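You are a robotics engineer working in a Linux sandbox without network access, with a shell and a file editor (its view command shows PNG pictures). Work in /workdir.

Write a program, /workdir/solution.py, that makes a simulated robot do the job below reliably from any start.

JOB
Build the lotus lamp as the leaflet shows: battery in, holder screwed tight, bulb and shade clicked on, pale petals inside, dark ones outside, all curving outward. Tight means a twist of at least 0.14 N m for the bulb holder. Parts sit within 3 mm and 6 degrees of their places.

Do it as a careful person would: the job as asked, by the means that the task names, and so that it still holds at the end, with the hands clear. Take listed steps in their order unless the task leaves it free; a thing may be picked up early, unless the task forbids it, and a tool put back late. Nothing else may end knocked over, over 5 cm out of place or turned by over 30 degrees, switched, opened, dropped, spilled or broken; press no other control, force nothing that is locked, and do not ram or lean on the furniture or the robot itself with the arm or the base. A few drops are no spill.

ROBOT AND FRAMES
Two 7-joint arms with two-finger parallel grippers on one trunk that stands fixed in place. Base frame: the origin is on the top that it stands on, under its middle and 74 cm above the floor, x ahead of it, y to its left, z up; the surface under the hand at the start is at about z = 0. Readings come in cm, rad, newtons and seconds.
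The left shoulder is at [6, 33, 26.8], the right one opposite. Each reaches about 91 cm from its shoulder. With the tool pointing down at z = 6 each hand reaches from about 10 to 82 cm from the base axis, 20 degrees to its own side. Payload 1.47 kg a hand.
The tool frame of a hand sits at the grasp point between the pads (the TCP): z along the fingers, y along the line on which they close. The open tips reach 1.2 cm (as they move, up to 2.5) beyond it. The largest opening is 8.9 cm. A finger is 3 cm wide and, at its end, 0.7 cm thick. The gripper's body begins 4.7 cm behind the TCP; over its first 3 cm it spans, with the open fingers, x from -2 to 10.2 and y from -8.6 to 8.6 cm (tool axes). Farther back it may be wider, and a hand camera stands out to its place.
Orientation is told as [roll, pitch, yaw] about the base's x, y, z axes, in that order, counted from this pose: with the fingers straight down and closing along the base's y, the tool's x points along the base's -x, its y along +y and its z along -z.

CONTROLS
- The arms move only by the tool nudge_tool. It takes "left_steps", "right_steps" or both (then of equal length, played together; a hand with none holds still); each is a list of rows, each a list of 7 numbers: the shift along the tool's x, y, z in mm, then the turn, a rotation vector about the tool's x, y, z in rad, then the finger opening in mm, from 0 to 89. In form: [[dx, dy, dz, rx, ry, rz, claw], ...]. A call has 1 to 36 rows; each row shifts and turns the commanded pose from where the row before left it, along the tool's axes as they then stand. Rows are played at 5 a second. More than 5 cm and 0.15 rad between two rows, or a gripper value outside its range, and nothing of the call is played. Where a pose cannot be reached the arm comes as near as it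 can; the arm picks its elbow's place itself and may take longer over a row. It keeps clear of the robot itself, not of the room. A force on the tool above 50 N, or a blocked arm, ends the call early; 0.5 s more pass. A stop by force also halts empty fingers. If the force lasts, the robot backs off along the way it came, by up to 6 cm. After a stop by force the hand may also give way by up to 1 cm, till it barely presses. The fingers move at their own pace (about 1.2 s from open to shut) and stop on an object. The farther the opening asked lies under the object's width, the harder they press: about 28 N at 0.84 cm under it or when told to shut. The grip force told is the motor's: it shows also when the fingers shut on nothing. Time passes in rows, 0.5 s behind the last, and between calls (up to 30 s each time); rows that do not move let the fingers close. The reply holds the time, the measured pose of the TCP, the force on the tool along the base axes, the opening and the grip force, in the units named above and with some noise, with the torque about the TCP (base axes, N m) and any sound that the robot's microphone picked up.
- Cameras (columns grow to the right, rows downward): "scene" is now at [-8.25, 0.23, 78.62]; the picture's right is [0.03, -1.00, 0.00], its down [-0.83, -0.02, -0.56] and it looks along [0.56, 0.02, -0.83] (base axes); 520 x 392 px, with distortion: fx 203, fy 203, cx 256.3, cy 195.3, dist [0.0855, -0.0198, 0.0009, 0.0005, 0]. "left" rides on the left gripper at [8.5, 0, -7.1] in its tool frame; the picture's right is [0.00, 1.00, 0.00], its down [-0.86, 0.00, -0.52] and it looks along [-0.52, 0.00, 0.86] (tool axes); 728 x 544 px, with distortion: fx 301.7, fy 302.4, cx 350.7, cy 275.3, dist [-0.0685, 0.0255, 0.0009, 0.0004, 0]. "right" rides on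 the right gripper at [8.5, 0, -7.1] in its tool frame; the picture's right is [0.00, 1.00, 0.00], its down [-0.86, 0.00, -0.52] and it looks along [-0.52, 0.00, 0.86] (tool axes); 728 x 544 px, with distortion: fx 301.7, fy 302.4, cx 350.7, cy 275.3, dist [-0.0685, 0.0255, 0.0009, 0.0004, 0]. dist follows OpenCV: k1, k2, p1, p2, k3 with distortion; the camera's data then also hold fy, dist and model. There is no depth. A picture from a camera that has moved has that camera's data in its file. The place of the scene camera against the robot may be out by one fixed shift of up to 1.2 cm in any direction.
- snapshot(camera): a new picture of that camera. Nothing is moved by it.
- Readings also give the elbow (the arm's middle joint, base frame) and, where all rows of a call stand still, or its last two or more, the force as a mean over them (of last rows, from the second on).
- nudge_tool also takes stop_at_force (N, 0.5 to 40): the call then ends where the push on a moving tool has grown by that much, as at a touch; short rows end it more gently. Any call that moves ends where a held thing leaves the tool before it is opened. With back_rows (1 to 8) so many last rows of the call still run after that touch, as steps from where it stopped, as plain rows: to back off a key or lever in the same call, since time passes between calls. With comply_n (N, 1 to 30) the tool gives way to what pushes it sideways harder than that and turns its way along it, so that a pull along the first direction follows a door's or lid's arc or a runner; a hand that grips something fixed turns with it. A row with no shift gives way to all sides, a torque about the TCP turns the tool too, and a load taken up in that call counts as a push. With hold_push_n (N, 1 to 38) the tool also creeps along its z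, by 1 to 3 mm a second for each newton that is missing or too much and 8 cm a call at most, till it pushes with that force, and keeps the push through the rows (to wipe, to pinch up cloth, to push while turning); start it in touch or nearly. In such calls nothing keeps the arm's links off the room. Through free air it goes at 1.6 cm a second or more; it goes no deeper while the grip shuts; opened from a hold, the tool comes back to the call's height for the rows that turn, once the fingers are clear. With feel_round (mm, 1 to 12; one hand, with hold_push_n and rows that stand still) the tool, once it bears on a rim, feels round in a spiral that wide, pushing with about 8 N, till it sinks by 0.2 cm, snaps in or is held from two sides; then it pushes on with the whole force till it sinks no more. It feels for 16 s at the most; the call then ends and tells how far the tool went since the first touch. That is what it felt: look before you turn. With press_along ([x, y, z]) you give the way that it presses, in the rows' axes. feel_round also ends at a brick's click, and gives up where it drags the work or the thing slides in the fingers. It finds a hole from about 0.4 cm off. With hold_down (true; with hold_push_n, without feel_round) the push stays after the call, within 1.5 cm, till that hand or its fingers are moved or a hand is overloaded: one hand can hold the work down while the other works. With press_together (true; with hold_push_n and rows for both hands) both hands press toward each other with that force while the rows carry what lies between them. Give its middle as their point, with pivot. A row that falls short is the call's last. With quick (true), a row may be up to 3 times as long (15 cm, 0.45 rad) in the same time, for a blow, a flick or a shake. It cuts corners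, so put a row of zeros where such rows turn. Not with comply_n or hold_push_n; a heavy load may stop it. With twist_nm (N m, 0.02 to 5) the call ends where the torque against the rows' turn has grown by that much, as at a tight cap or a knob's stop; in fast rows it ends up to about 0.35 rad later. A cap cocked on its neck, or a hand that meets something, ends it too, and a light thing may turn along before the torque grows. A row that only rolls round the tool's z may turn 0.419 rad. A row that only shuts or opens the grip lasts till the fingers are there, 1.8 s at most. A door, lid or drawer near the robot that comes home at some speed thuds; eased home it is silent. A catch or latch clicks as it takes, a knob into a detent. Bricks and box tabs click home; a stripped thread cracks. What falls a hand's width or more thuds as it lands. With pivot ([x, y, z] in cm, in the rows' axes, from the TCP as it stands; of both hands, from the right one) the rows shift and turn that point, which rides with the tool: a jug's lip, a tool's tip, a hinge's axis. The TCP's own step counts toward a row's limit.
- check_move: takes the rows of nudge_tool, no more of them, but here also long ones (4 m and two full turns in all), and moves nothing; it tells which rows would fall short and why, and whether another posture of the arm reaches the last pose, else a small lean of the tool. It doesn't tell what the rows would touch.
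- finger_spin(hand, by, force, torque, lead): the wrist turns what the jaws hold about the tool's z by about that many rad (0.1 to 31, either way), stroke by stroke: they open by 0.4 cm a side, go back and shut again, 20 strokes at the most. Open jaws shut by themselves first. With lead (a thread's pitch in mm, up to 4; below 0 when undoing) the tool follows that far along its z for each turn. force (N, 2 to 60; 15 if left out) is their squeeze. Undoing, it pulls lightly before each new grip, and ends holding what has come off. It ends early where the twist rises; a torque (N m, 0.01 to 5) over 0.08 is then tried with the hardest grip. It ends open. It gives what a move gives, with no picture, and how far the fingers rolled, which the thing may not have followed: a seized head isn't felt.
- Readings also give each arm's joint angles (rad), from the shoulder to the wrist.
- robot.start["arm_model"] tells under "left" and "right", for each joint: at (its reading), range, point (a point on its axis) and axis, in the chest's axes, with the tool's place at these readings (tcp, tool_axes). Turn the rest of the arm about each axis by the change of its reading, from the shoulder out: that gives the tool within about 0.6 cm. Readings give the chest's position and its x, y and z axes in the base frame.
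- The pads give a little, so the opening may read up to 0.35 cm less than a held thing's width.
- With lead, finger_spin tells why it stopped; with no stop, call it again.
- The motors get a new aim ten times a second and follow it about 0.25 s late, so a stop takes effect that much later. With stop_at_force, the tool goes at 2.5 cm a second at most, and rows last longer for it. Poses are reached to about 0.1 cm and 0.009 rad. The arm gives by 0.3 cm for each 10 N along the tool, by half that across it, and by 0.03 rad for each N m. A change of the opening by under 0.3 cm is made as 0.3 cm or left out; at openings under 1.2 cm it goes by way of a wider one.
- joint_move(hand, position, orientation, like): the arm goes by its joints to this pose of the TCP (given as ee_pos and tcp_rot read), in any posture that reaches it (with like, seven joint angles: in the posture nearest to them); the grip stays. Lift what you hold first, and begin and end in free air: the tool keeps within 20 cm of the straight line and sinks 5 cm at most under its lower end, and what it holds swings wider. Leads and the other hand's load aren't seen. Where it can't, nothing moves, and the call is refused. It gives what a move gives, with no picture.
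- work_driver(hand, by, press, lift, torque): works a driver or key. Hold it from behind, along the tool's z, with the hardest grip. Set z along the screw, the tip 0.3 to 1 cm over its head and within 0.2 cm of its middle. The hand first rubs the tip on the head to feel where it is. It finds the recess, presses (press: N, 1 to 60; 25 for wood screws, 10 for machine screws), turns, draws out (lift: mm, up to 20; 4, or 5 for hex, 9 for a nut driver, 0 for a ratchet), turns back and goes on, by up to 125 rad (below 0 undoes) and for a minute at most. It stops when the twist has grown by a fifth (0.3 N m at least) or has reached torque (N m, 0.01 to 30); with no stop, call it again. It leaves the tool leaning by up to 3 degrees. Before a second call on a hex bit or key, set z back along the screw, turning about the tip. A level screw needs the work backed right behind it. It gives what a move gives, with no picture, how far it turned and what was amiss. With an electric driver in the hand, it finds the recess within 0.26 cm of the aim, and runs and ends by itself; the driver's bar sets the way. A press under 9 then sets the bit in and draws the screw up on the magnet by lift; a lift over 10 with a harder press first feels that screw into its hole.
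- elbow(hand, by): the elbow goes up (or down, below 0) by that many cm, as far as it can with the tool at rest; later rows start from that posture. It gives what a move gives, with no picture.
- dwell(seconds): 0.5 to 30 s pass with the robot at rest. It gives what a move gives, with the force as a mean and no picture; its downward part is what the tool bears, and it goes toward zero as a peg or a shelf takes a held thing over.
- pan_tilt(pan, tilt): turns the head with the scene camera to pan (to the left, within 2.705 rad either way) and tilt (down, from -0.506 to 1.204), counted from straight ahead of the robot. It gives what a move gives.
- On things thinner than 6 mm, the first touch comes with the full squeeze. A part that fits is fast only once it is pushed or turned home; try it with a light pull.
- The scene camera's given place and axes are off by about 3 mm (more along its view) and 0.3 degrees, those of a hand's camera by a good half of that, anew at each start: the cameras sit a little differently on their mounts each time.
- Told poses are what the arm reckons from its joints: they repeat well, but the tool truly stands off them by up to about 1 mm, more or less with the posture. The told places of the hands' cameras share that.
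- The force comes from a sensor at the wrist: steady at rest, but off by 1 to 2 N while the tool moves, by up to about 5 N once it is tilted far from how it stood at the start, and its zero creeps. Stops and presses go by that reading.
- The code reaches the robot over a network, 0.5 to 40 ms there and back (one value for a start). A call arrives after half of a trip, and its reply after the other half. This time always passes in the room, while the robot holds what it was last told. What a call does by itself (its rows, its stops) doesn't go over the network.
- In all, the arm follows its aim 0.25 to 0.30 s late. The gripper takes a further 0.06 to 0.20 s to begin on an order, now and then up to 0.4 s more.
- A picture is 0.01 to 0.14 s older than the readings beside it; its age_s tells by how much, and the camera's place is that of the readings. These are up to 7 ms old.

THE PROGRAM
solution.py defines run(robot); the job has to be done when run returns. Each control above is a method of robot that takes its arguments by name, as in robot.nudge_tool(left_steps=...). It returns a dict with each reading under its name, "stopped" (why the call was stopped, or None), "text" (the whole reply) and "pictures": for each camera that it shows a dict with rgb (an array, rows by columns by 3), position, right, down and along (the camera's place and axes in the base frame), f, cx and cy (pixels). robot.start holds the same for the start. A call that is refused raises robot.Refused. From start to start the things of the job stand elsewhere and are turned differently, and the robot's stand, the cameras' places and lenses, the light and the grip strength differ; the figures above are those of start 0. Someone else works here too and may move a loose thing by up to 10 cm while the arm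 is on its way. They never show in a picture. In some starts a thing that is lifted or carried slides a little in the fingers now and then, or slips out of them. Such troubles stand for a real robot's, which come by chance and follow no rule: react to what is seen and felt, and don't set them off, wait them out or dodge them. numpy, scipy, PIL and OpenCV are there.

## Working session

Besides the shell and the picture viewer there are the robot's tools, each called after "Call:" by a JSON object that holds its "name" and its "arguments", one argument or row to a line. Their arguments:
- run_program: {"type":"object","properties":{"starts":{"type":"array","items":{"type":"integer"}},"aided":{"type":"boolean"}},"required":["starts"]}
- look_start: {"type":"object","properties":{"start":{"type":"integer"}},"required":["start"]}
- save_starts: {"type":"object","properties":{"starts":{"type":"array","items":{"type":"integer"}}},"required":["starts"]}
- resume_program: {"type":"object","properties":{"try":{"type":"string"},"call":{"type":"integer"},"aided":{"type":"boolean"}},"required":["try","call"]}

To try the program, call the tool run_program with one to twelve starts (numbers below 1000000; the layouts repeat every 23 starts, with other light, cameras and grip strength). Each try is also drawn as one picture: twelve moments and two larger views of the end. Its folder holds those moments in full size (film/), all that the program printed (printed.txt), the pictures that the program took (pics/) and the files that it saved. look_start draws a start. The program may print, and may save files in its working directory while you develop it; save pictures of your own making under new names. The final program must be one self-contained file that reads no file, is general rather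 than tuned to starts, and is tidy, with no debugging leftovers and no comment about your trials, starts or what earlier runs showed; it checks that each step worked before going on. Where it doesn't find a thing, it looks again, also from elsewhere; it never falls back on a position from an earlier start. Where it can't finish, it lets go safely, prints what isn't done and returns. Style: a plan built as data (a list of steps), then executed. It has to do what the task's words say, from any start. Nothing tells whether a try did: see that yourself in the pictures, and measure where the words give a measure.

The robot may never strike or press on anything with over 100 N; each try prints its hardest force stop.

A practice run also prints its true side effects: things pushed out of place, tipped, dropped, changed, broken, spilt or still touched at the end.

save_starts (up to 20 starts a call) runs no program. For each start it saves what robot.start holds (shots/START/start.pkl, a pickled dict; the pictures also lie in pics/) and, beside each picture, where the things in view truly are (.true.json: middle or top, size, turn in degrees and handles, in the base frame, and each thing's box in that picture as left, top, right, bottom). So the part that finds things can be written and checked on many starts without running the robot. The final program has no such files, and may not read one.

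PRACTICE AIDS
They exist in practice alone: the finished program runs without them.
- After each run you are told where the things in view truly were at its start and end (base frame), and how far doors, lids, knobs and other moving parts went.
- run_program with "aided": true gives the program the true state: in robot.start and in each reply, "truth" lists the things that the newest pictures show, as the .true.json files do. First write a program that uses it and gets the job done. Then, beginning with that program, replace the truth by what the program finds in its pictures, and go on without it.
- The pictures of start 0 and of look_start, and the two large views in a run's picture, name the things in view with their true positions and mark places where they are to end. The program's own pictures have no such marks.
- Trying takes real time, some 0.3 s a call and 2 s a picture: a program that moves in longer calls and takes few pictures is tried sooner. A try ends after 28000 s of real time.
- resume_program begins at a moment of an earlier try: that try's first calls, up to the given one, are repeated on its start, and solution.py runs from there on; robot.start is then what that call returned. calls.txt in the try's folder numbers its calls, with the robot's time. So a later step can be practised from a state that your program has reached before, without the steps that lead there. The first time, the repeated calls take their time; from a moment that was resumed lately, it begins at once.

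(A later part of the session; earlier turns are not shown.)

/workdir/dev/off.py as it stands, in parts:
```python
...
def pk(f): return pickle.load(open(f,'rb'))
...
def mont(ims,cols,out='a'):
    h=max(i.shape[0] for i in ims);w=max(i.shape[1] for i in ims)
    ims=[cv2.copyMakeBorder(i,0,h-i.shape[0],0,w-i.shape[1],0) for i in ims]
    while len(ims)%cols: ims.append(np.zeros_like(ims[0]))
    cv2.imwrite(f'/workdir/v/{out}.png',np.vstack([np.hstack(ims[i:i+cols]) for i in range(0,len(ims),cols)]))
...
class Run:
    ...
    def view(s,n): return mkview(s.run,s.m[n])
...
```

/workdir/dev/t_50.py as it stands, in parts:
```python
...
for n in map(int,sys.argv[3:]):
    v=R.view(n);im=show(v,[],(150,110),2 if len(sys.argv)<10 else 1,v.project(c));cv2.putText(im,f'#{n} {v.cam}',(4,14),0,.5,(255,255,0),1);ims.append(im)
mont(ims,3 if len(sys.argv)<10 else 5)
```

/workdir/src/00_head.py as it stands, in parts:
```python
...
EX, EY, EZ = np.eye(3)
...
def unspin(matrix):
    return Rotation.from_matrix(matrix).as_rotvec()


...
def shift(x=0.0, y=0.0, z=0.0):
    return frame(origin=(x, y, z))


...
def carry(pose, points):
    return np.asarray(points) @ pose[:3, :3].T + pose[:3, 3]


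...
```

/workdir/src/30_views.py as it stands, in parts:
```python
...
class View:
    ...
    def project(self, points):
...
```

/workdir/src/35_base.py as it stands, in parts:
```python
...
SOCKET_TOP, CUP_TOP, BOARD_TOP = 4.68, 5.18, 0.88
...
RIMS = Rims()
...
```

```bash
cd /workdir/runs; grep -h "RES base \[" 045_*/log.txt; cd ../dev; python3 - <<'E'
from off import *
for r in sorted(glob.glob('/workdir/runs/045_*')):
    b,c=pk(r+'/cal.pk')
    print(r[-3:],*[f"{h} t{m[:3,3]} r{np.degrees(unspin(m[:3,:3]))}" for h,(m,o) in c.items()])
E
sed -n 60,128p ../src/35_base.py
```

```text
RES base [44.06  2.   -0.  ] [0. 0. 0.] [array([-0.04,  0.04,  0.  ]), array([ 0.04, -0.04, -0.  ])]
RES base [44.1  -3.03 -0.01] [0. 0. 0.] [array([-0.01,  0.04, -0.  ]), array([ 0.01, -0.04,  0.  ])]
RES base [43.97  2.05 -0.01] [ 0. -0.  0.] [array([-0.03, -0.  ,  0.  ]), array([ 0.03,  0.  , -0.  ])]
RES base [44.01 -2.98 -0.  ] [-0. -0. -0.] [array([-0.03, -0.02,  0.  ]), array([ 0.03,  0.02, -0.  ])]
RES base [43.98  1.95 -0.01] [0. 0. 0.] [array([ 0.02, -0.02, -0.01]), array([-0.02,  0.02,  0.01])]
RES base [44.03  1.99 -0.01] [-0. -0. -0.] [array([ 0.03,  0.04, -0.  ]), array([-0.03, -0.04,  0.  ])]
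RES base [44.18  2.02 -0.  ] [ 0.  0. -0.] [array([-0.08, -0.05, -0.  ]), array([0.08, 0.05, 0.  ])]
RES base [44.05  1.99 -0.01] [-0.  0.  0.] [array([-0.01,  0.04, -0.  ]), array([ 0.01, -0.04,  0.  ])]
RES base [43.99  1.99 -0.01] [ 0. -0. -0.] [array([ 0.02, -0.01, -0.  ]), array([-0.02,  0.01,  0.  ])]
RES base [44.01  1.99  0.  ] [ 0. -0. -0.] [array([-0.02, -0.09, -0.  ]), array([0.02, 0.09, 0.  ])]
RES base [44.05 -2.99 -0.01] [0. 0. 0.] [array([0.01, 0.05, 0.  ]), array([-0.01, -0.05, -0.  ])]
RES base [44.02 -3.03 -0.  ] [ 0. -0. -0.] [array([-0.07, -0.  , -0.  ]), array([0.07, 0.  , 0.  ])]
231 left t[ 0.16  0.12 -0.27] r[-0.04  0.05  0.01] right t[-0.13  0.09  0.03] r[-0.03 -0.05 -0.01]
232 left t[ 0.08 -0.01 -0.31] r[0.02 0.04 0.01] right t[-0.21  0.04 -0.33] r[ 0.01 -0.07 -0.02]
233 left t[-0.21 -0.02 -0.4 ] r[ 0.03 -0.07 -0.01] right t[-0.09  0.18 -0.19] r[-0.04 -0.03 -0.01]
235 left t[ 0.14 -0.01 -0.21] r[0.01 0.05 0.01] right t[0.06 0.18 0.09] r[-0.07  0.02  0.  ]
236 left t[-0.02  0.05 -0.01] r[-0.02  0.01  0.  ] right t[ 0.16  0.16 -0.56] r[-0.    0.07  0.02]
239 left t[-0.02  0.02 -0.14] r[-0. -0.  0.] right t[-0.12 -0.01 -0.33] r[ 0.02 -0.05 -0.01]
240 left t[-0.01 -0.05  0.05] r[ 0.01 -0.   -0.  ] right t[ 0.04 -0.   -0.18] r[0.01 0.01 0.  ]
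241 left t[ 0.07 -0.04 -0.35] r[0.02 0.03 0.01] right t[ 0.03  0.18 -0.4 ] r[-0.03  0.02  0.01]
244 left t[-0.06  0.07 -0.16] r[-0.01 -0.03 -0.01] right t[-0.14 -0.03 -0.29] r[ 0.04 -0.05 -0.01]
245 left t[-0.06  0.11  0.22] r[-0.04 -0.02 -0.  ] right t[ 0.09  0.1  -0.04] r[-0.02  0.03  0.  ]
249 left t[ 0.1  -0.05 -0.36] r[0.04 0.04 0.01] right t[ 0.09  0.15 -0.13] r[-0.03  0.03  0.01]
250 left t[-0.02  0.13  0.12] r[-0.03 -0.01 -0.  ] right t[-0.01  0.06 -0.16] r[-0.01 -0.   -0.  ]
    """The height of the board or the table under points in the board's frame; beyond the table there is room below it."""
    x, y, _ = points.T
    return np.select([x > 22.2, (x > -15.8) & (x < 19.7) & (np.abs(y) < 41.3)], [-2, BOARD_TOP], 0.0)


BASE_POINTS, FIXTURES = base_points(), fixture_points()
BOARD = np.array([spot for spot in lattice((-14, 19, 23), (-40, 40, 54), (BOARD_TOP, 0, 1)) if np.hypot(*spot[:2]) > 12])
ROOM_CORNER = np.array([-62.5, -59.3, 1.0])


def find_base(views, yaw=0.0):
    """The pose of the lamp's base, found by the pattern of its sockets; None if the views don't show it.

    The pattern repeats with each eighth of a turn; the pose given is the one that is turned nearest to the yaw.
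    """
    ground = lattice((20, 72, 157), (-40, 40, 241), (SOCKET_TOP, 0, 1)).reshape(157, 241, 3)
    found = []
    for view in views:
        pixels = view.project(ground)
        colours = view.colours(pixels)
        gleam = likeness(colours, 'brass') * np.clip(colours[..., 2] - 3.3, 0, 1.5) * sample(view.free, pixels)
        matches = []
        for angle in yaw + np.radians(np.arange(-21, 23, 3)):
            pattern = np.zeros((61, 61), np.float32)
            pattern[tuple(np.round(3 * carry(turn(EZ, angle), RIMS.spots)[:, :2] + 30).astype(int).T)] = 1
            _, score, _, (column, row) = cv2.minMaxLoc(
                cv2.matchTemplate(gleam, cv2.GaussianBlur(pattern, (0, 0), 0.7), cv2.TM_CCOEFF))
            matches.append((score, shift(*ground[row + 30, column + 30, :2]) @ turn(EZ, angle)))
        found += [fit_base(pose, [view], 1.0) for _, pose in sorted(matches, key=lambda match: -match[0])[:3]]
    pose, support = max(found, key=lambda fit: fit[1], default=(None, 0))
    return pose if support > 0.3 else None


def fit_base(pose, views, play):
    return refine(RIMS, pose, views, (4, 3, 2, 1.5), (play, play, 0.001, 0.001, 0.001, play / 15), RIMS.edges)


def calibrate(base, views):
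    """The pose of the base and how the camera sits on its mount, from one camera's views of the base."""
    def unpack(values):
        mount = twist(values[4:])
        for view in views:
            view.pose = view.told @ mount
        return base @ frame(spin(values[3] * EZ), values[:3]), mount

    def misfit(values):
        pose = unpack(values)[0]
        errors = [clarity * np.sum((view.project(carry(pose, spots)) - found) * normals, 1)
                  for view, spots, found, normals, clarity in edges]
        return np.concatenate(errors)

    spread = np.array([2, 2, 0.03, 0.1] + [0.18] * 3 + [0.003] * 3)
    values = np.zeros(len(spread))
    for reach in (6, 4, 3, 2, 1.5):
        pose, edges = unpack(values)[0], []
        for view in views:
            spots, pixels, normals, _ = RIMS.edges(view, RIMS, pose)
            if len(spots):
                offset, clarity = find_edges(view, pixels, normals, None, reach)
                edges.append((view, spots, pixels + offset[:, None] * normals, normals, clarity))
        for _ in range(3):
            error = misfit(values)
            slope = np.array([misfit(values + 0.01 * step) - error for step in np.diag(spread)]) * 100
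            weight = 0.1 / (1 + (2 * error / reach) ** 2) ** 2
            values -= spread * np.linalg.solve((slope * weight) @ slope.T + np.eye(len(spread)),
                                               slope @ (weight * error) + values / spread)
    return unpack(values)
```

```bash
cd /workdir/runs; grep -E "RES   pick s|====|RES pick" 045_start240/log.txt | awk '/RES pick/{print; n=0; next} /====/{next} {n++; if(n==1||n==3)print}' | cut -c1-150 | head -90
```

```text
RES pick right battery [ 56.18 -22.48   2.5 ] w3.0/4.4 at[ 0.   -0.    4.37] tilt0.03 m2.12 endTrue
RES   pick s0.64 fill0.83 d[-0.08  0.1  -0.2 ] r[-0. -0. -0.] err[ 0.2   0.02 -0.29] dtilt2
RES pick right battery [ 57.47 -22.58   2.37] w3.0/4.4 at[-0.    0.    4.37] tilt0.08 m2.12 endTrue
RES   pick s0.56 fill0.80 d[-0.06  0.02 -0.06] r[-0.  0. -0.] err[ 0.3  -0.06 -0.29] dtilt5
RES pick right holder [ 44.81 -13.87   2.88] w4.8/6.2 at[-0.   -0.    3.89] tilt0.02 m2.12 endTrue
RES   pick s0.55 fill0.85 d[ 0.08  0.06 -0.09] r[0. 0. 0.] 
RES   pick s0.54 fill0.89 d[-0.01 -0.01  0.12] r[ 0. -0.  0.] 
RES pick left dark petal [37.54 23.11  2.7 ] w5.3/6.7 at[-0.    0.52  5.31] tilt0.01 m1.72 endFalse
RES   pick s0.88 fill0.87 d[0.42 0.66 0.06] r[ 1. -0. -1.] err[ 0.16  0.17 -0.35] dtilt-1 dyaw-0
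RES   pick s0.87 fill0.88 d[0.   0.03 0.01] r[-0.  0.  1.] err[ 0.16  0.2  -0.33] dtilt-1 dyaw0
RES pick left bulb [32.76 21.71  1.96] w1.9/3.3 at[-1.92  0.08  2.92] tilt0.30 m1.09 endFalse
RES   pick s0.52 fill0.71 d[-0.63 -0.29  0.22] r[-2. -3.  0.] 
RES   pick s0.48 fill0.66 d[-0.12  0.05 -0.13] r[-0. -1.  0.] 
RES pick right bulb [ 48.49 -14.22   1.73] w1.6/2.4 at[-2.02  0.17  0.32] tilt0.00 m1.32 endFalse
RES   pick s0.84 fill0.89 d[-0.05 -0.06 -0.06] r[-1.  0.  0.] 
RES   pick s0.80 fill0.88 d[ 0.   -0.02  0.01] r[-0.  1.  0.] 
RES pick left shade [63.03 21.61  2.57] w4.5/5.9 at[-1.12 -0.01  0.43] tilt0.00 m2.02 endFalse
RES   pick s0.73 fill0.94 d[ 0.03  0.83 -0.09] r[-0. -1.  0.] 
RES   pick s0.70 fill0.95 d[0.01 0.01 0.04] r[-0.  0.  0.] 
RES pick right pale petal [ 36.76 -12.59   1.39] w1.6/3.0 at[ 0.    1.45 -0.54] tilt0.00 m2.05 endFalse
RES   pick s0.92 fill0.94 d[ 0.02 -0.01  0.14] r[-1. -0. -0.] err[0.27 0.11 0.13] dtilt0 dyaw0
RES   pick s0.94 fill0.94 d[-0.03 -0.01  0.  ] r[-1. -0. -0.] err[0.25 0.09 0.13] dtilt-0 dyaw0
RES pick right pale petal [59.32 -8.11  1.35] w1.6/3.0 at[-0.    1.55 -0.1 ] tilt0.02 m2.20 endFalse
RES   pick s0.93 fill0.94 d[-0.14 -0.05  0.06] r[-0. -0.  0.] err[ 0.19 -0.06  0.01] dtilt0 dyaw-0
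RES   pick s0.93 fill0.94 d[-0.01  0.03  0.03] r[-1.  0.  0.] err[ 0.17 -0.03  0.05] dtilt-1 dyaw-0
RES pick right pale petal [ 61.84 -17.3    1.25] w1.6/3.0 at[-0.    1.58 -0.22] tilt0.16 m2.10 endFalse
RES   pick s0.92 fill0.94 d[-0.08  0.    0.09] r[ 1.  0. -0.] err[0.27 0.01 0.04] dtilt1 dyaw-0
RES   pick s0.93 fill0.94 d[-0.02  0.02  0.01] r[-1.  0.  0.] err[0.24 0.02 0.06] dtilt0 dyaw-0
RES pick right pale petal [ 38.07 -26.3    2.43] w4.4/5.8 at[0.   2.51 5.35] tilt0.13 m1.73 endFalse
RES   pick s0.86 fill0.94 d[0.09 0.05 0.13] r[ 3. -0. -1.] err[0.26 0.05 0.16] dtilt3 dyaw-0
RES   pick s0.83 fill0.94 d[-0.02  0.02  0.01] r[ 0. -0. -0.] err[0.24 0.07 0.18] dtilt3 dyaw-0
RES pick right pale petal [ 46.12 -37.72   2.02] w4.4/5.8 at[ 0.   -0.27  5.26] tilt0.05 m1.76 endFalse
RES   pick s0.83 fill0.94 d[ 0.06 -0.11  0.08] r[ 1. -0. -0.] err[ 0.18 -0.03  0.1 ] dtilt-1 dyaw0
RES   pick s0.84 fill0.94 d[-0.01  0.06 -0.03] r[ 3. -0. -1.] err[0.18 0.03 0.07] dtilt-4 dyaw1
RES pick right pale petal [ 35.34 -37.22   1.37] w1.6/3.0 at[-0.    1.39 -0.03] tilt0.21 m2.04 endFalse
RES   pick s0.88 fill0.92 d[ 0.06 -0.15  0.13] r[ 1. -2.  1.] err[ 0.2  -0.07  0.1 ] dtilt3 dyaw0
RES   pick s0.89 fill0.92 d[ 0.02 -0.    0.03] r[-0. -0. -1.] err[ 0.22 -0.07  0.13] dtilt2 dyaw0
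RES pick right pale petal [ 62.39 -37.89   1.15] w1.6/3.0 at[ 0.    1.05 -0.03] tilt0.12 m2.26 endFalse
RES   pick s0.90 fill0.93 d[-0.19 -0.04 -0.28] r[ 1. -1.  2.] err[-0.01 -0.12 -0.13] dtilt5 dyaw-0
RES   pick s0.90 fill0.93 d[0.1  0.06 0.09] r[-3.  1.  2.] err[ 0.09 -0.06 -0.04] dtilt2 dyaw-0
RES pick right pale petal [ 27.54 -25.33   0.65] w1.9/3.3 at[-0.75  2.17 -0.62] tilt0.30 m-0.15 endFalse
RES   pick s0.87 fill0.94 d[-0.07  0.06  0.12] r[ 0. -0.  1.] err[0.16 0.04 0.07] dtilt1 dyaw1
RES   pick s0.85 fill0.93 d[-0.02 -0.02  0.13] r[ 0. -0. -1.] err[0.15 0.02 0.2 ] dtilt1 dyaw1
RES pick right pale petal [ 28.69 -24.93   1.14] w2.0/3.4 at[-0.44  1.02 -0.07] tilt0.00 m1.99 endFalse
RES   pick s0.93 fill0.94 d[-0.03  0.06  0.08] r[ 0.  0. -0.] err[0.16 0.13 0.02] dtilt2 dyaw-0
RES   pick s0.92 fill0.93 d[-0.01 -0.01  0.02] r[-1. -0.  0.] err[0.15 0.13 0.04] dtilt1 dyaw-1
RES pick right dark petal [49.17 21.58  2.67] w5.6/7.0 at[-0.35  2.46  8.85] tilt0.02 m1.36 endFalse
RES   pick s0.77 fill0.86 d[0.3  0.57 0.39] r[-3. -0.  2.] err[ 0.18  0.05 -0.04] dtilt2 dyaw-0
RES   pick s0.76 fill0.88 d[-0.03  0.04  0.05] r[0. 0. 1.] err[0.14 0.09 0.01] dtilt2 dyaw-0
RES pick left dark petal [53.61 29.81  2.66] w5.3/6.7 at[-0.    0.41  5.41] tilt0.06 m1.52 endFalse
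RES   pick s0.84 fill0.87 d[-0.03 -0.11  0.05] r[-1. -1.  0.] err[-0.32 -0.6  -0.49] dtilt-1 dyaw-0
RES   pick s0.80 fill0.89 d[ 0.05 -0.01  0.04] r[ 0. -0. -0.] err[-0.27 -0.61 -0.44] dtilt-1 dyaw-0
RES pick left dark petal [56.55 49.57  0.73] w5.8/7.2 at[0.42 0.52 6.54] tilt0.00 m0.49 endFalse
RES   pick s0.87 fill0.87 d[ 0.72 -0.05 -0.34] r[-4.  0.  4.] err[ 0.37 -0.17 -0.31] dtilt1 dyaw0
RES   pick s0.85 fill0.88 d[ 0.03  0.01 -0.07] r[1. 1. 2.] err[ 0.41 -0.16 -0.38] dtilt0 dyaw-0
```

```bash
cd /workdir/dev; cat > t_51.py <<'E'
from off import *
R=Run(sys.argv[1]);b,c=pk(f'/workdir/runs/{R.run}/cal.pk');ims=[]
for n in sorted(R.m)[:6]:
    v=R.view(n);m,o=c[v.cam];v.pose=shift(*o)@v.told@m
    cc=v.project(carry(b,SOCKET_TOP*EZ));x0,y0=(cc-(150,140)).astype(int)
    im=cv2.resize(v.rgb[y0:y0+280,x0:x0+300,::-1],None,fx=2,fy=2,interpolation=cv2.INTER_CUBIC)
    for u in (v.project(carry(b,RIMS.spots))-[x0,y0]+.5)*2-.5: cv2.circle(im,(int(u[0]*16),int(u[1]*16)),14,(0,255,0),-1,cv2.LINE_AA,4)
    cv2.putText(im,f'#{n} {v.cam}',(4,14),0,.5,(255,255,0),1);ims.append(im)
mont(ims,3)
E
python3 t_51.py 045_start240; head -20 ../runs/045_start240/log.txt | cut -c1-150
```

```text
#1 t1.7 joint R [40.92, -34.82, 42.04] [0.01, -0.002, -0.861] F[0.3, -0.2, 0.3] w8.87 g0.2 T-0.01 q[ 0.7  -0.48 -0.52  1.86 -0.23  1.69 -2.09]  
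#2 t3.0 joint R [39.99, -38.0, 28.03] [-0.002, -0.002, -1.082] F[0.1, -0.1, 0.2] w8.87 g0.1 T0.0 q[ 0.51 -0.55 -0.53  2.32 -0.28  1.31 -1.94]  
#3 t5.5 joint L [44.26, 4.92, 16.76] [0.002, 0.1, 1.6] F[0.1, 0.2, 0.0] w8.87 g0.1 T-0.01 q[ 0.7   0.05 -0.1   2.18  0.12  0.86 -1.01]  
#4 t6.3 nudge L [44.27, 4.94, 16.78] [0.0, 0.1, 1.6] F[0.2, 0.1, 0.1] w8.87 g0.1 T-0.01 q[ 0.7   0.05 -0.1   2.18  0.11  0.86 -1.01]  
#5 snap left cpu1
#6 t9.1 joint L [41.51, 2.12, 16.75] [-0.003, 0.098, -3.142] F[0.1, 0.3, 0.1] w8.87 g0.0 T-0.02 q[ 0.78  0.03 -0.04  2.21 -0.09  0.84  0.8 ]  
#7 snap left cpu1
#8 t11.7 joint L [44.24, -0.58, 16.83] [-0.002, 0.093, -1.6] F[0.0, 0.1, 0.0] w8.87 g0.1 T-0.01 q[ 0.78  0.23 -0.04  1.92 -0.07  1.06  2.32]  
#9 snap left cpu1
#10 t14.2 joint L [40.09, 37.87, 28.04] [0.002, -0.002, -1.088] F[0.0, 0.0, 0.0] w8.87 g0.1 T-0.01 q[ 0.44 -0.52 -0.48  2.32 -0.24  1.3   2.14]  
#11 t16.9 joint R [44.21, -0.64, 16.8] [0.0, 0.096, -1.601] F[-0.2, 0.0, 0.0] w8.87 g0.1 T0.0 q[ 0.63  0.13  0.05  2.09  0.09  0.87 -0.92]  
#12 t18.5 nudge R [44.19, -0.63, 16.78] [0.0, 0.096, -1.601] F[0.0, 0.0, 0.4] w8.87 g0.0 T0.0 q[ 0.63  0.13  0.05  2.09  0.09  0.87 -0.92]  
#13 snap right cpu1
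#14 t21.3 joint R [41.57, 2.12, 16.8] [-0.002, 0.1, -3.142] F[-0.1, 0.0, 0.3] w8.87 g0.1 T0.01 q[ 0.79  0.12  0.01  2.1  -0.1   0.86  0.87]  
#15 snap right cpu1
#16 t23.8 joint R [44.2, 4.97, 16.81] [0.0, 0.094, 1.602] F[-0.1, 0.0, 0.1] w8.87 g0.0 T0.01 q[ 0.83  0.33 -0.02  1.78 -0.07  1.1   2.38]  
#17 snap right cpu1
RES base [44.18  2.02 -0.  ] [ 0.  0. -0.] [array([-0.08, -0.05, -0.  ]), array([0.08, 0.05, 0.  ])]
#18 t25.9 nudge R [31.53, -3.76, 20.98] [0.059, 0.258, 2.536] F[-0.1, -0.3, 0.6] w8.87 g0.1 T0.01 q[ 0.9  -0.2   0.09  2.32 -0.27  1.11  1.73]  
#19 snap right cpu1
```

View /workdir/v/a.png

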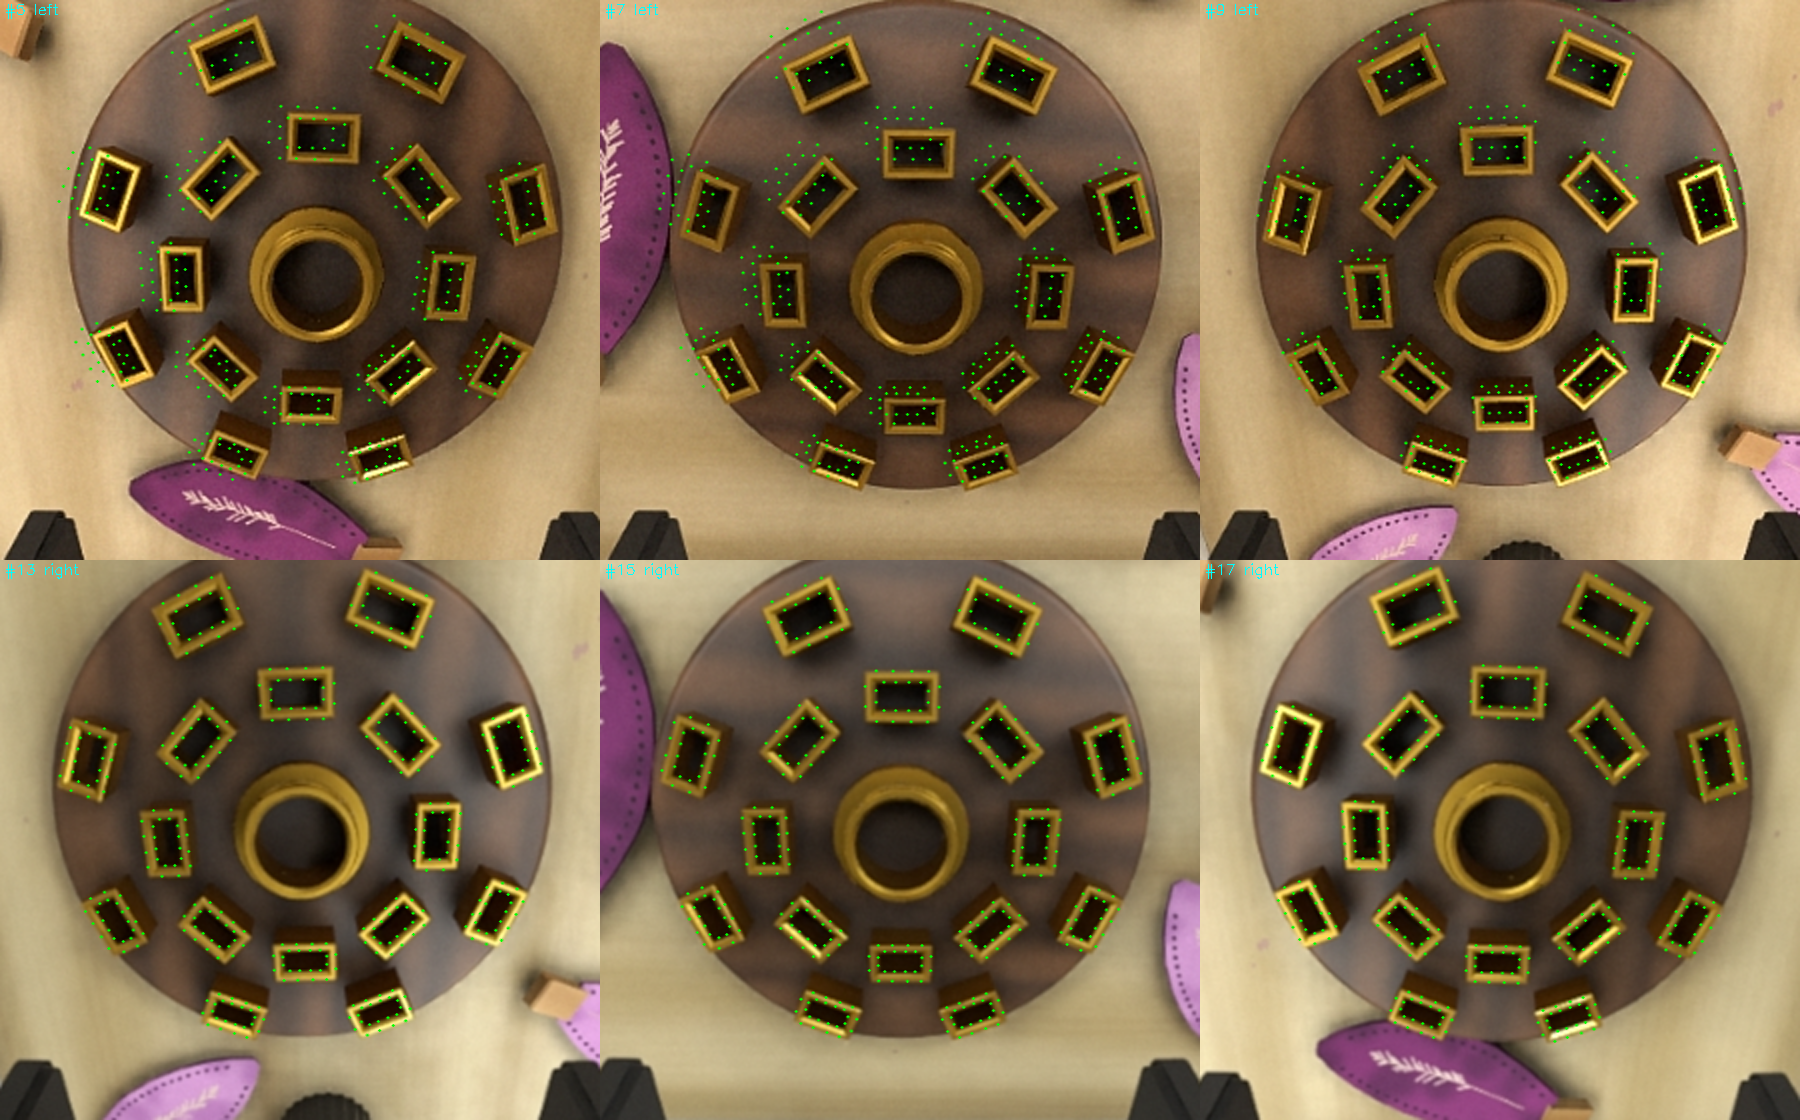

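```bash
cd /workdir; cat src/30_views.py | sed -n 1,202p
```

```text
# ---------------------------------------------------------------------------- pictures

WOOD = np.float32([-0.13, 0.43, 5.0])
SHADOW = 1.2


class View:
    """A picture of a hand camera, with the pose that it was taken from."""

    def __init__(self, picture, offset=np.zeros(3), mount=np.eye(4)):
        axes = np.array([picture['right'], picture['down'], picture['along']], float).T
        self.told = frame(spin(unspin(axes)), picture['position'] + offset)
        self.pose = self.told @ mount
        self.rgb, self.tint = picture['rgb'], np.zeros(3, np.float32)
        self.lens = np.array([[picture['f'], 0, picture['cx']], [0, picture['fy'], picture['cy']], [0, 0, 1]])
        self.dist = np.array(picture['dist'], float)
        self.framed = np.zeros(self.rgb.shape[:2], np.uint8)
        self.framed[5:495, 5:-5] = 1          # the gripper's body fills the rows below
        self.free, self.hands, self.slack, self.shadow = self.framed.copy(), [], 0.06, 0.0

    place = property(lambda self: self.pose[:3, 3])

    def project(self, points):
        local = (points - self.place) @ self.pose[:3, :3]
        depth = np.maximum(local[..., 2], 0.1)
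        x, y = np.clip(local[..., 0] / depth, -2, 2), np.clip(local[..., 1] / depth, -2, 2)
        k1, k2, p1, p2, k3 = self.dist
        r = x * x + y * y
        grow = 1 + r * (k1 + r * (k2 + r * k3)) + 2 * (p1 * y + p2 * x)
        return np.stack([self.lens[0, 0] * (x * grow + p2 * r) + self.lens[0, 2],
                         self.lens[1, 1] * (y * grow + p1 * r) + self.lens[1, 2]], -1)

    def rays(self, pixels):
        flat = cv2.undistortPoints(np.array(pixels, float).reshape(-1, 1, 2), self.lens, self.dist)[:, 0]
        return unit(np.c_[flat, np.ones(len(flat))] @ self.pose[:3, :3].T)

    def at_height(self, pixels, z):
        rays = self.rays(pixels)
        return self.place + rays * ((z - self.place[2]) / np.minimum(rays[:, 2], -0.05))[:, None]

    def colours(self, pixels=None):
        """Purpleness, warmth and lightness at the pixels, or everywhere."""
        rgb = self.rgb if pixels is None else sample(self.rgb, pixels)
        mix = np.float32([[1, 1, 1 / 3], [-2, 0, 1 / 3], [1, -1, 1 / 3]])
        return np.log(rgb + np.float32(8)) @ mix - self.tint

    def balance(self, board):
        """Takes out the picture's exposure and colour cast, judged by these points on the wooden board."""
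        pixels = self.project(board)
        self.tint = np.zeros(3, np.float32)
        colours = self.colours(pixels)
        wood = (sample(self.free, pixels) > 0) & (np.abs(colours - WOOD) < (0.2, 0.22, 0.9)).all(1)
        nearest = np.argsort(np.linalg.norm(board[wood] - self.place, axis=1))[:500]
        if len(nearest) > 40:
            self.tint = np.median(colours[wood][nearest], 0) - WOOD

    def sees(self, points):
        """Whether the points are in the picture, with no hand before them."""
        seen = sample(self.framed, self.project(points)) > 0
        for boxes, pose in self.hands:
            eye, spots = carry(inverse(pose), self.place), carry(inverse(pose), points)
            cuts = (boxes + [[-0.12], [0.12]] - eye) / (spots - eye + 1e-9)[:, None, None]
            seen &= (np.maximum(cuts.min(2).max(-1), 0) > np.minimum(cuts.max(2).min(-1), 1)).all(1)
        return seen

    def add_hand(self, pose, width, own):
        boxes = hand_boxes(width)[:10 if own else None]
        self.hands.append((boxes, pose))
        for corners in carry(pose, box_corners(boxes)):
            if ((corners - self.place) @ self.pose[:3, 2]).min() > 1:
                cv2.fillConvexPoly(self.free, cv2.convexHull(self.project(corners).astype(np.int32)), 0)

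    def behind(self, things):
        """The same picture without what these things hide."""
        view, mask = copy.copy(self), np.zeros_like(self.free)
        for thing in things:
            if ((thing.points - self.place) @ self.pose[:3, 2]).min() > 1:
                mask |= paint(self, thing.kind.shape, thing.pose)[0]
        mask = cv2.dilate(mask, np.ones((3, 3))) == 0
        view.free, view.framed = self.free * mask, self.framed * mask
        return view

    def within(self, pose, slack):
        """The same picture, placed in the frame of a hand whose pose is known to within the slack.

        What that hand holds may lie in the shadow of its fingers.
        """
        view = copy.copy(self)
        view.pose, view.slack, view.shadow = inverse(pose) @ self.pose, slack, SHADOW
        view.hands = [(boxes, inverse(pose) @ hand) for boxes, hand in self.hands]
        return view


def sample(image, pixels):
    """The image's values at these places; zero outside of it."""
    if not pixels.size:
        return np.zeros(pixels.shape[:-1] + image.shape[2:], image.dtype)
    grid = pixels.astype(np.float32).reshape(-1, pixels.shape[-2], 2)
    return cv2.remap(image, grid, None, cv2.INTER_LINEAR).reshape(pixels.shape[:-1] + image.shape[2:])


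def paint(view, shape, pose):
    """A picture of the shape's materials (numbered from 1), and how squarely each face is turned to the camera."""
    to_camera = carry(inverse(pose), view.place) - shape.centres
    facing = np.sum(unit(to_camera) * shape.normals, 1)
    front = facing > 0
    corners = np.round(view.project(carry(pose, shape.points)) * 8).astype(np.int32)[shape.faces]
    image = np.zeros(view.free.shape, np.uint8)
    for face in np.flatnonzero(front)[np.argsort(-np.sum(to_camera[front] ** 2, 1))]:
        cv2.fillConvexPoly(image, corners[face], int(shape.materials[face]) + 1, 8, 3)
    return image, facing


def outline(view, shape, pose):
    """The shape's visible edges: points, their pixels, their outward normals in the picture, and the material inside."""
    image, facing = paint(view, shape, pose)
    front, (one, two) = facing > 0, shape.sides.T
    rim = front[one] != front[two]
    seam = front[one] & front[two] & (facing[one] + facing[two] > 0.5) & (shape.materials[one] != shape.materials[two])
    marks = np.flatnonzero(rim | seam)
    one, two = one[marks], two[marks]
    inner = np.where(front[one] & (~front[two] | (shape.materials[one] < shape.materials[two])), one, two)
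    outward = np.where(rim[marks, None], shape.normals[one] + shape.normals[two],
                       shape.centres[one + two - inner] - shape.centres[inner])
    spots = shape.marks[marks]
    pixels, ahead, out = view.project(carry(pose, [spots, spots + 0.1 * shape.runs[marks], spots + 0.05 * outward]))
    normals = unit(ahead - pixels) @ [[0, 1], [-1, 0]]
    normals *= np.sign(np.sum(normals * (out - pixels), 1, keepdims=True))
    material = shape.materials[inner]
    within, without = sample(image, np.round([pixels - 1.2 * normals, pixels + 2 * normals]))
    keep = (within == material + 1) & (without != material + 1) & view.sees(carry(pose, spots))
    return spots[keep], pixels[keep], normals[keep], material[keep]


def find_edges(view, pixels, normals, material, reach):
    """Where along each normal the material ends, in pixels, and how clear that edge is.

    With no material it looks for the end of a yellow gleam.
    """
    steps = np.arange(-reach - 3, reach + 3.1, 0.5)
    line = pixels[:, None] + steps[:, None] * normals[:, None]
    rgb = ndimage.gaussian_filter1d(sample(view.rgb, line).astype(np.float32), 1.2 if material is None else 2, 1)
    change = (rgb[:, 4:-6] - rgb[:, 6:-4]) / (rgb[:, 5:-5].mean(-1, keepdims=True) + 40)
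    if material is None:
        contrast = np.maximum(change @ np.float32([0.5, 0.5, -0.5]), 0)
        clarity = np.sqrt(contrast)
    else:
        grey, colours = change.mean(-1), view.colours(line)
        like, lit = (likeness(colours + np.float32([0, 0, light]), material[:, None]) for light in (0, view.shadow))
        contrast = np.sqrt(0.5 * grey ** 2 + 4 * ((change - grey[..., None]) ** 2).sum(-1))
        clarity = np.sqrt(contrast) * (0.15 + np.maximum(like, lit)[:, :-10]) * (1 - 0.6 * like[:, 10:])
    peak = (contrast[:, 1:-1] >= contrast[:, :-2]) & (contrast[:, 1:-1] >= contrast[:, 2:])
    steps, clarity = steps[6:-6], clarity[:, 1:-1] * peak
    rows, best = np.arange(len(pixels)), np.argmax(clarity * np.exp(-0.5 * (steps / reach) ** 2), 1)
    before, at, after = (contrast[rows, best + k] for k in range(3))
    fine = np.clip(0.25 * (before - after) / np.minimum(before - 2 * at + after, -1e-6), -0.5, 0.5)
    return steps[best] + fine, np.minimum(clarity[rows, best] / 0.3, 1)


def twist(change):
    return frame(spin(change[3:]), change[:3])


NUDGES = np.array([twist(0.01 * row) for row in np.eye(7, 6, -1)])


def refine(shape, pose, views, reaches=(7, 5, 3, 2, 2), play=(1.5, 0.4), edges=outline):
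    """Moves the shape until its outline lies on the edges in the views.

    play is how far its place and its turn may be off. Returns the pose and the share of the outline that was found.
    """
    centre, count = shift(*shape.middle), 6 + 2 * len(views)
    slack = [view.slack * view.lens[0, 0] / np.linalg.norm(carry(pose, shape.middle) - view.place) for view in views]
    stiffness = 1 / np.r_[np.repeat(play, 6 // len(play)), np.repeat(slack, 2)] ** 2
    total, support = np.zeros(count), 0.0
    for reach in reaches:
        slopes, offsets, clarities = [], [], []
        for i, view in enumerate(views):
            spots, pixels, normals, material = edges(view, shape, pose)
            if len(spots):
                moved = pose @ centre @ NUDGES @ inverse(centre)
                moved = view.project(spots @ moved[:, :3, :3].transpose(0, 2, 1) + moved[:, None, :3, 3])
                own = slice(6 + 2 * i, 8 + 2 * i)
                slope = np.zeros((len(spots), count))
                slope[:, :6], slope[:, own] = 100 * np.sum((moved[1:] - moved[0]) * normals, -1).T, normals
                offset, clarity = find_edges(view, pixels + total[own], normals, material, reach)
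                slopes.append(slope)
                offsets.append(offset)
                clarities.append(clarity)
        if sum(map(len, offsets)) < 15:
            return pose, 0.0
        slope, offset, clarity = map(np.concatenate, (slopes, offsets, clarities))
        change = np.zeros(count)
        for scale in np.geomspace(reach, reach / 3.5, 5):
            weight = 0.3 * clarity ** 2 / (1 + ((offset - slope @ change) / scale) ** 2) ** 2
            change = np.linalg.solve((slope.T * weight) @ slope + np.diag(stiffness),
                                     slope.T @ (weight * offset) - stiffness * total)
        pose, total = pose @ centre @ twist(change[:6]) @ inverse(centre), total + change
        support = np.mean(clarity / (1 + (offset - slope @ change) ** 2))
    return pose, float(support)
```

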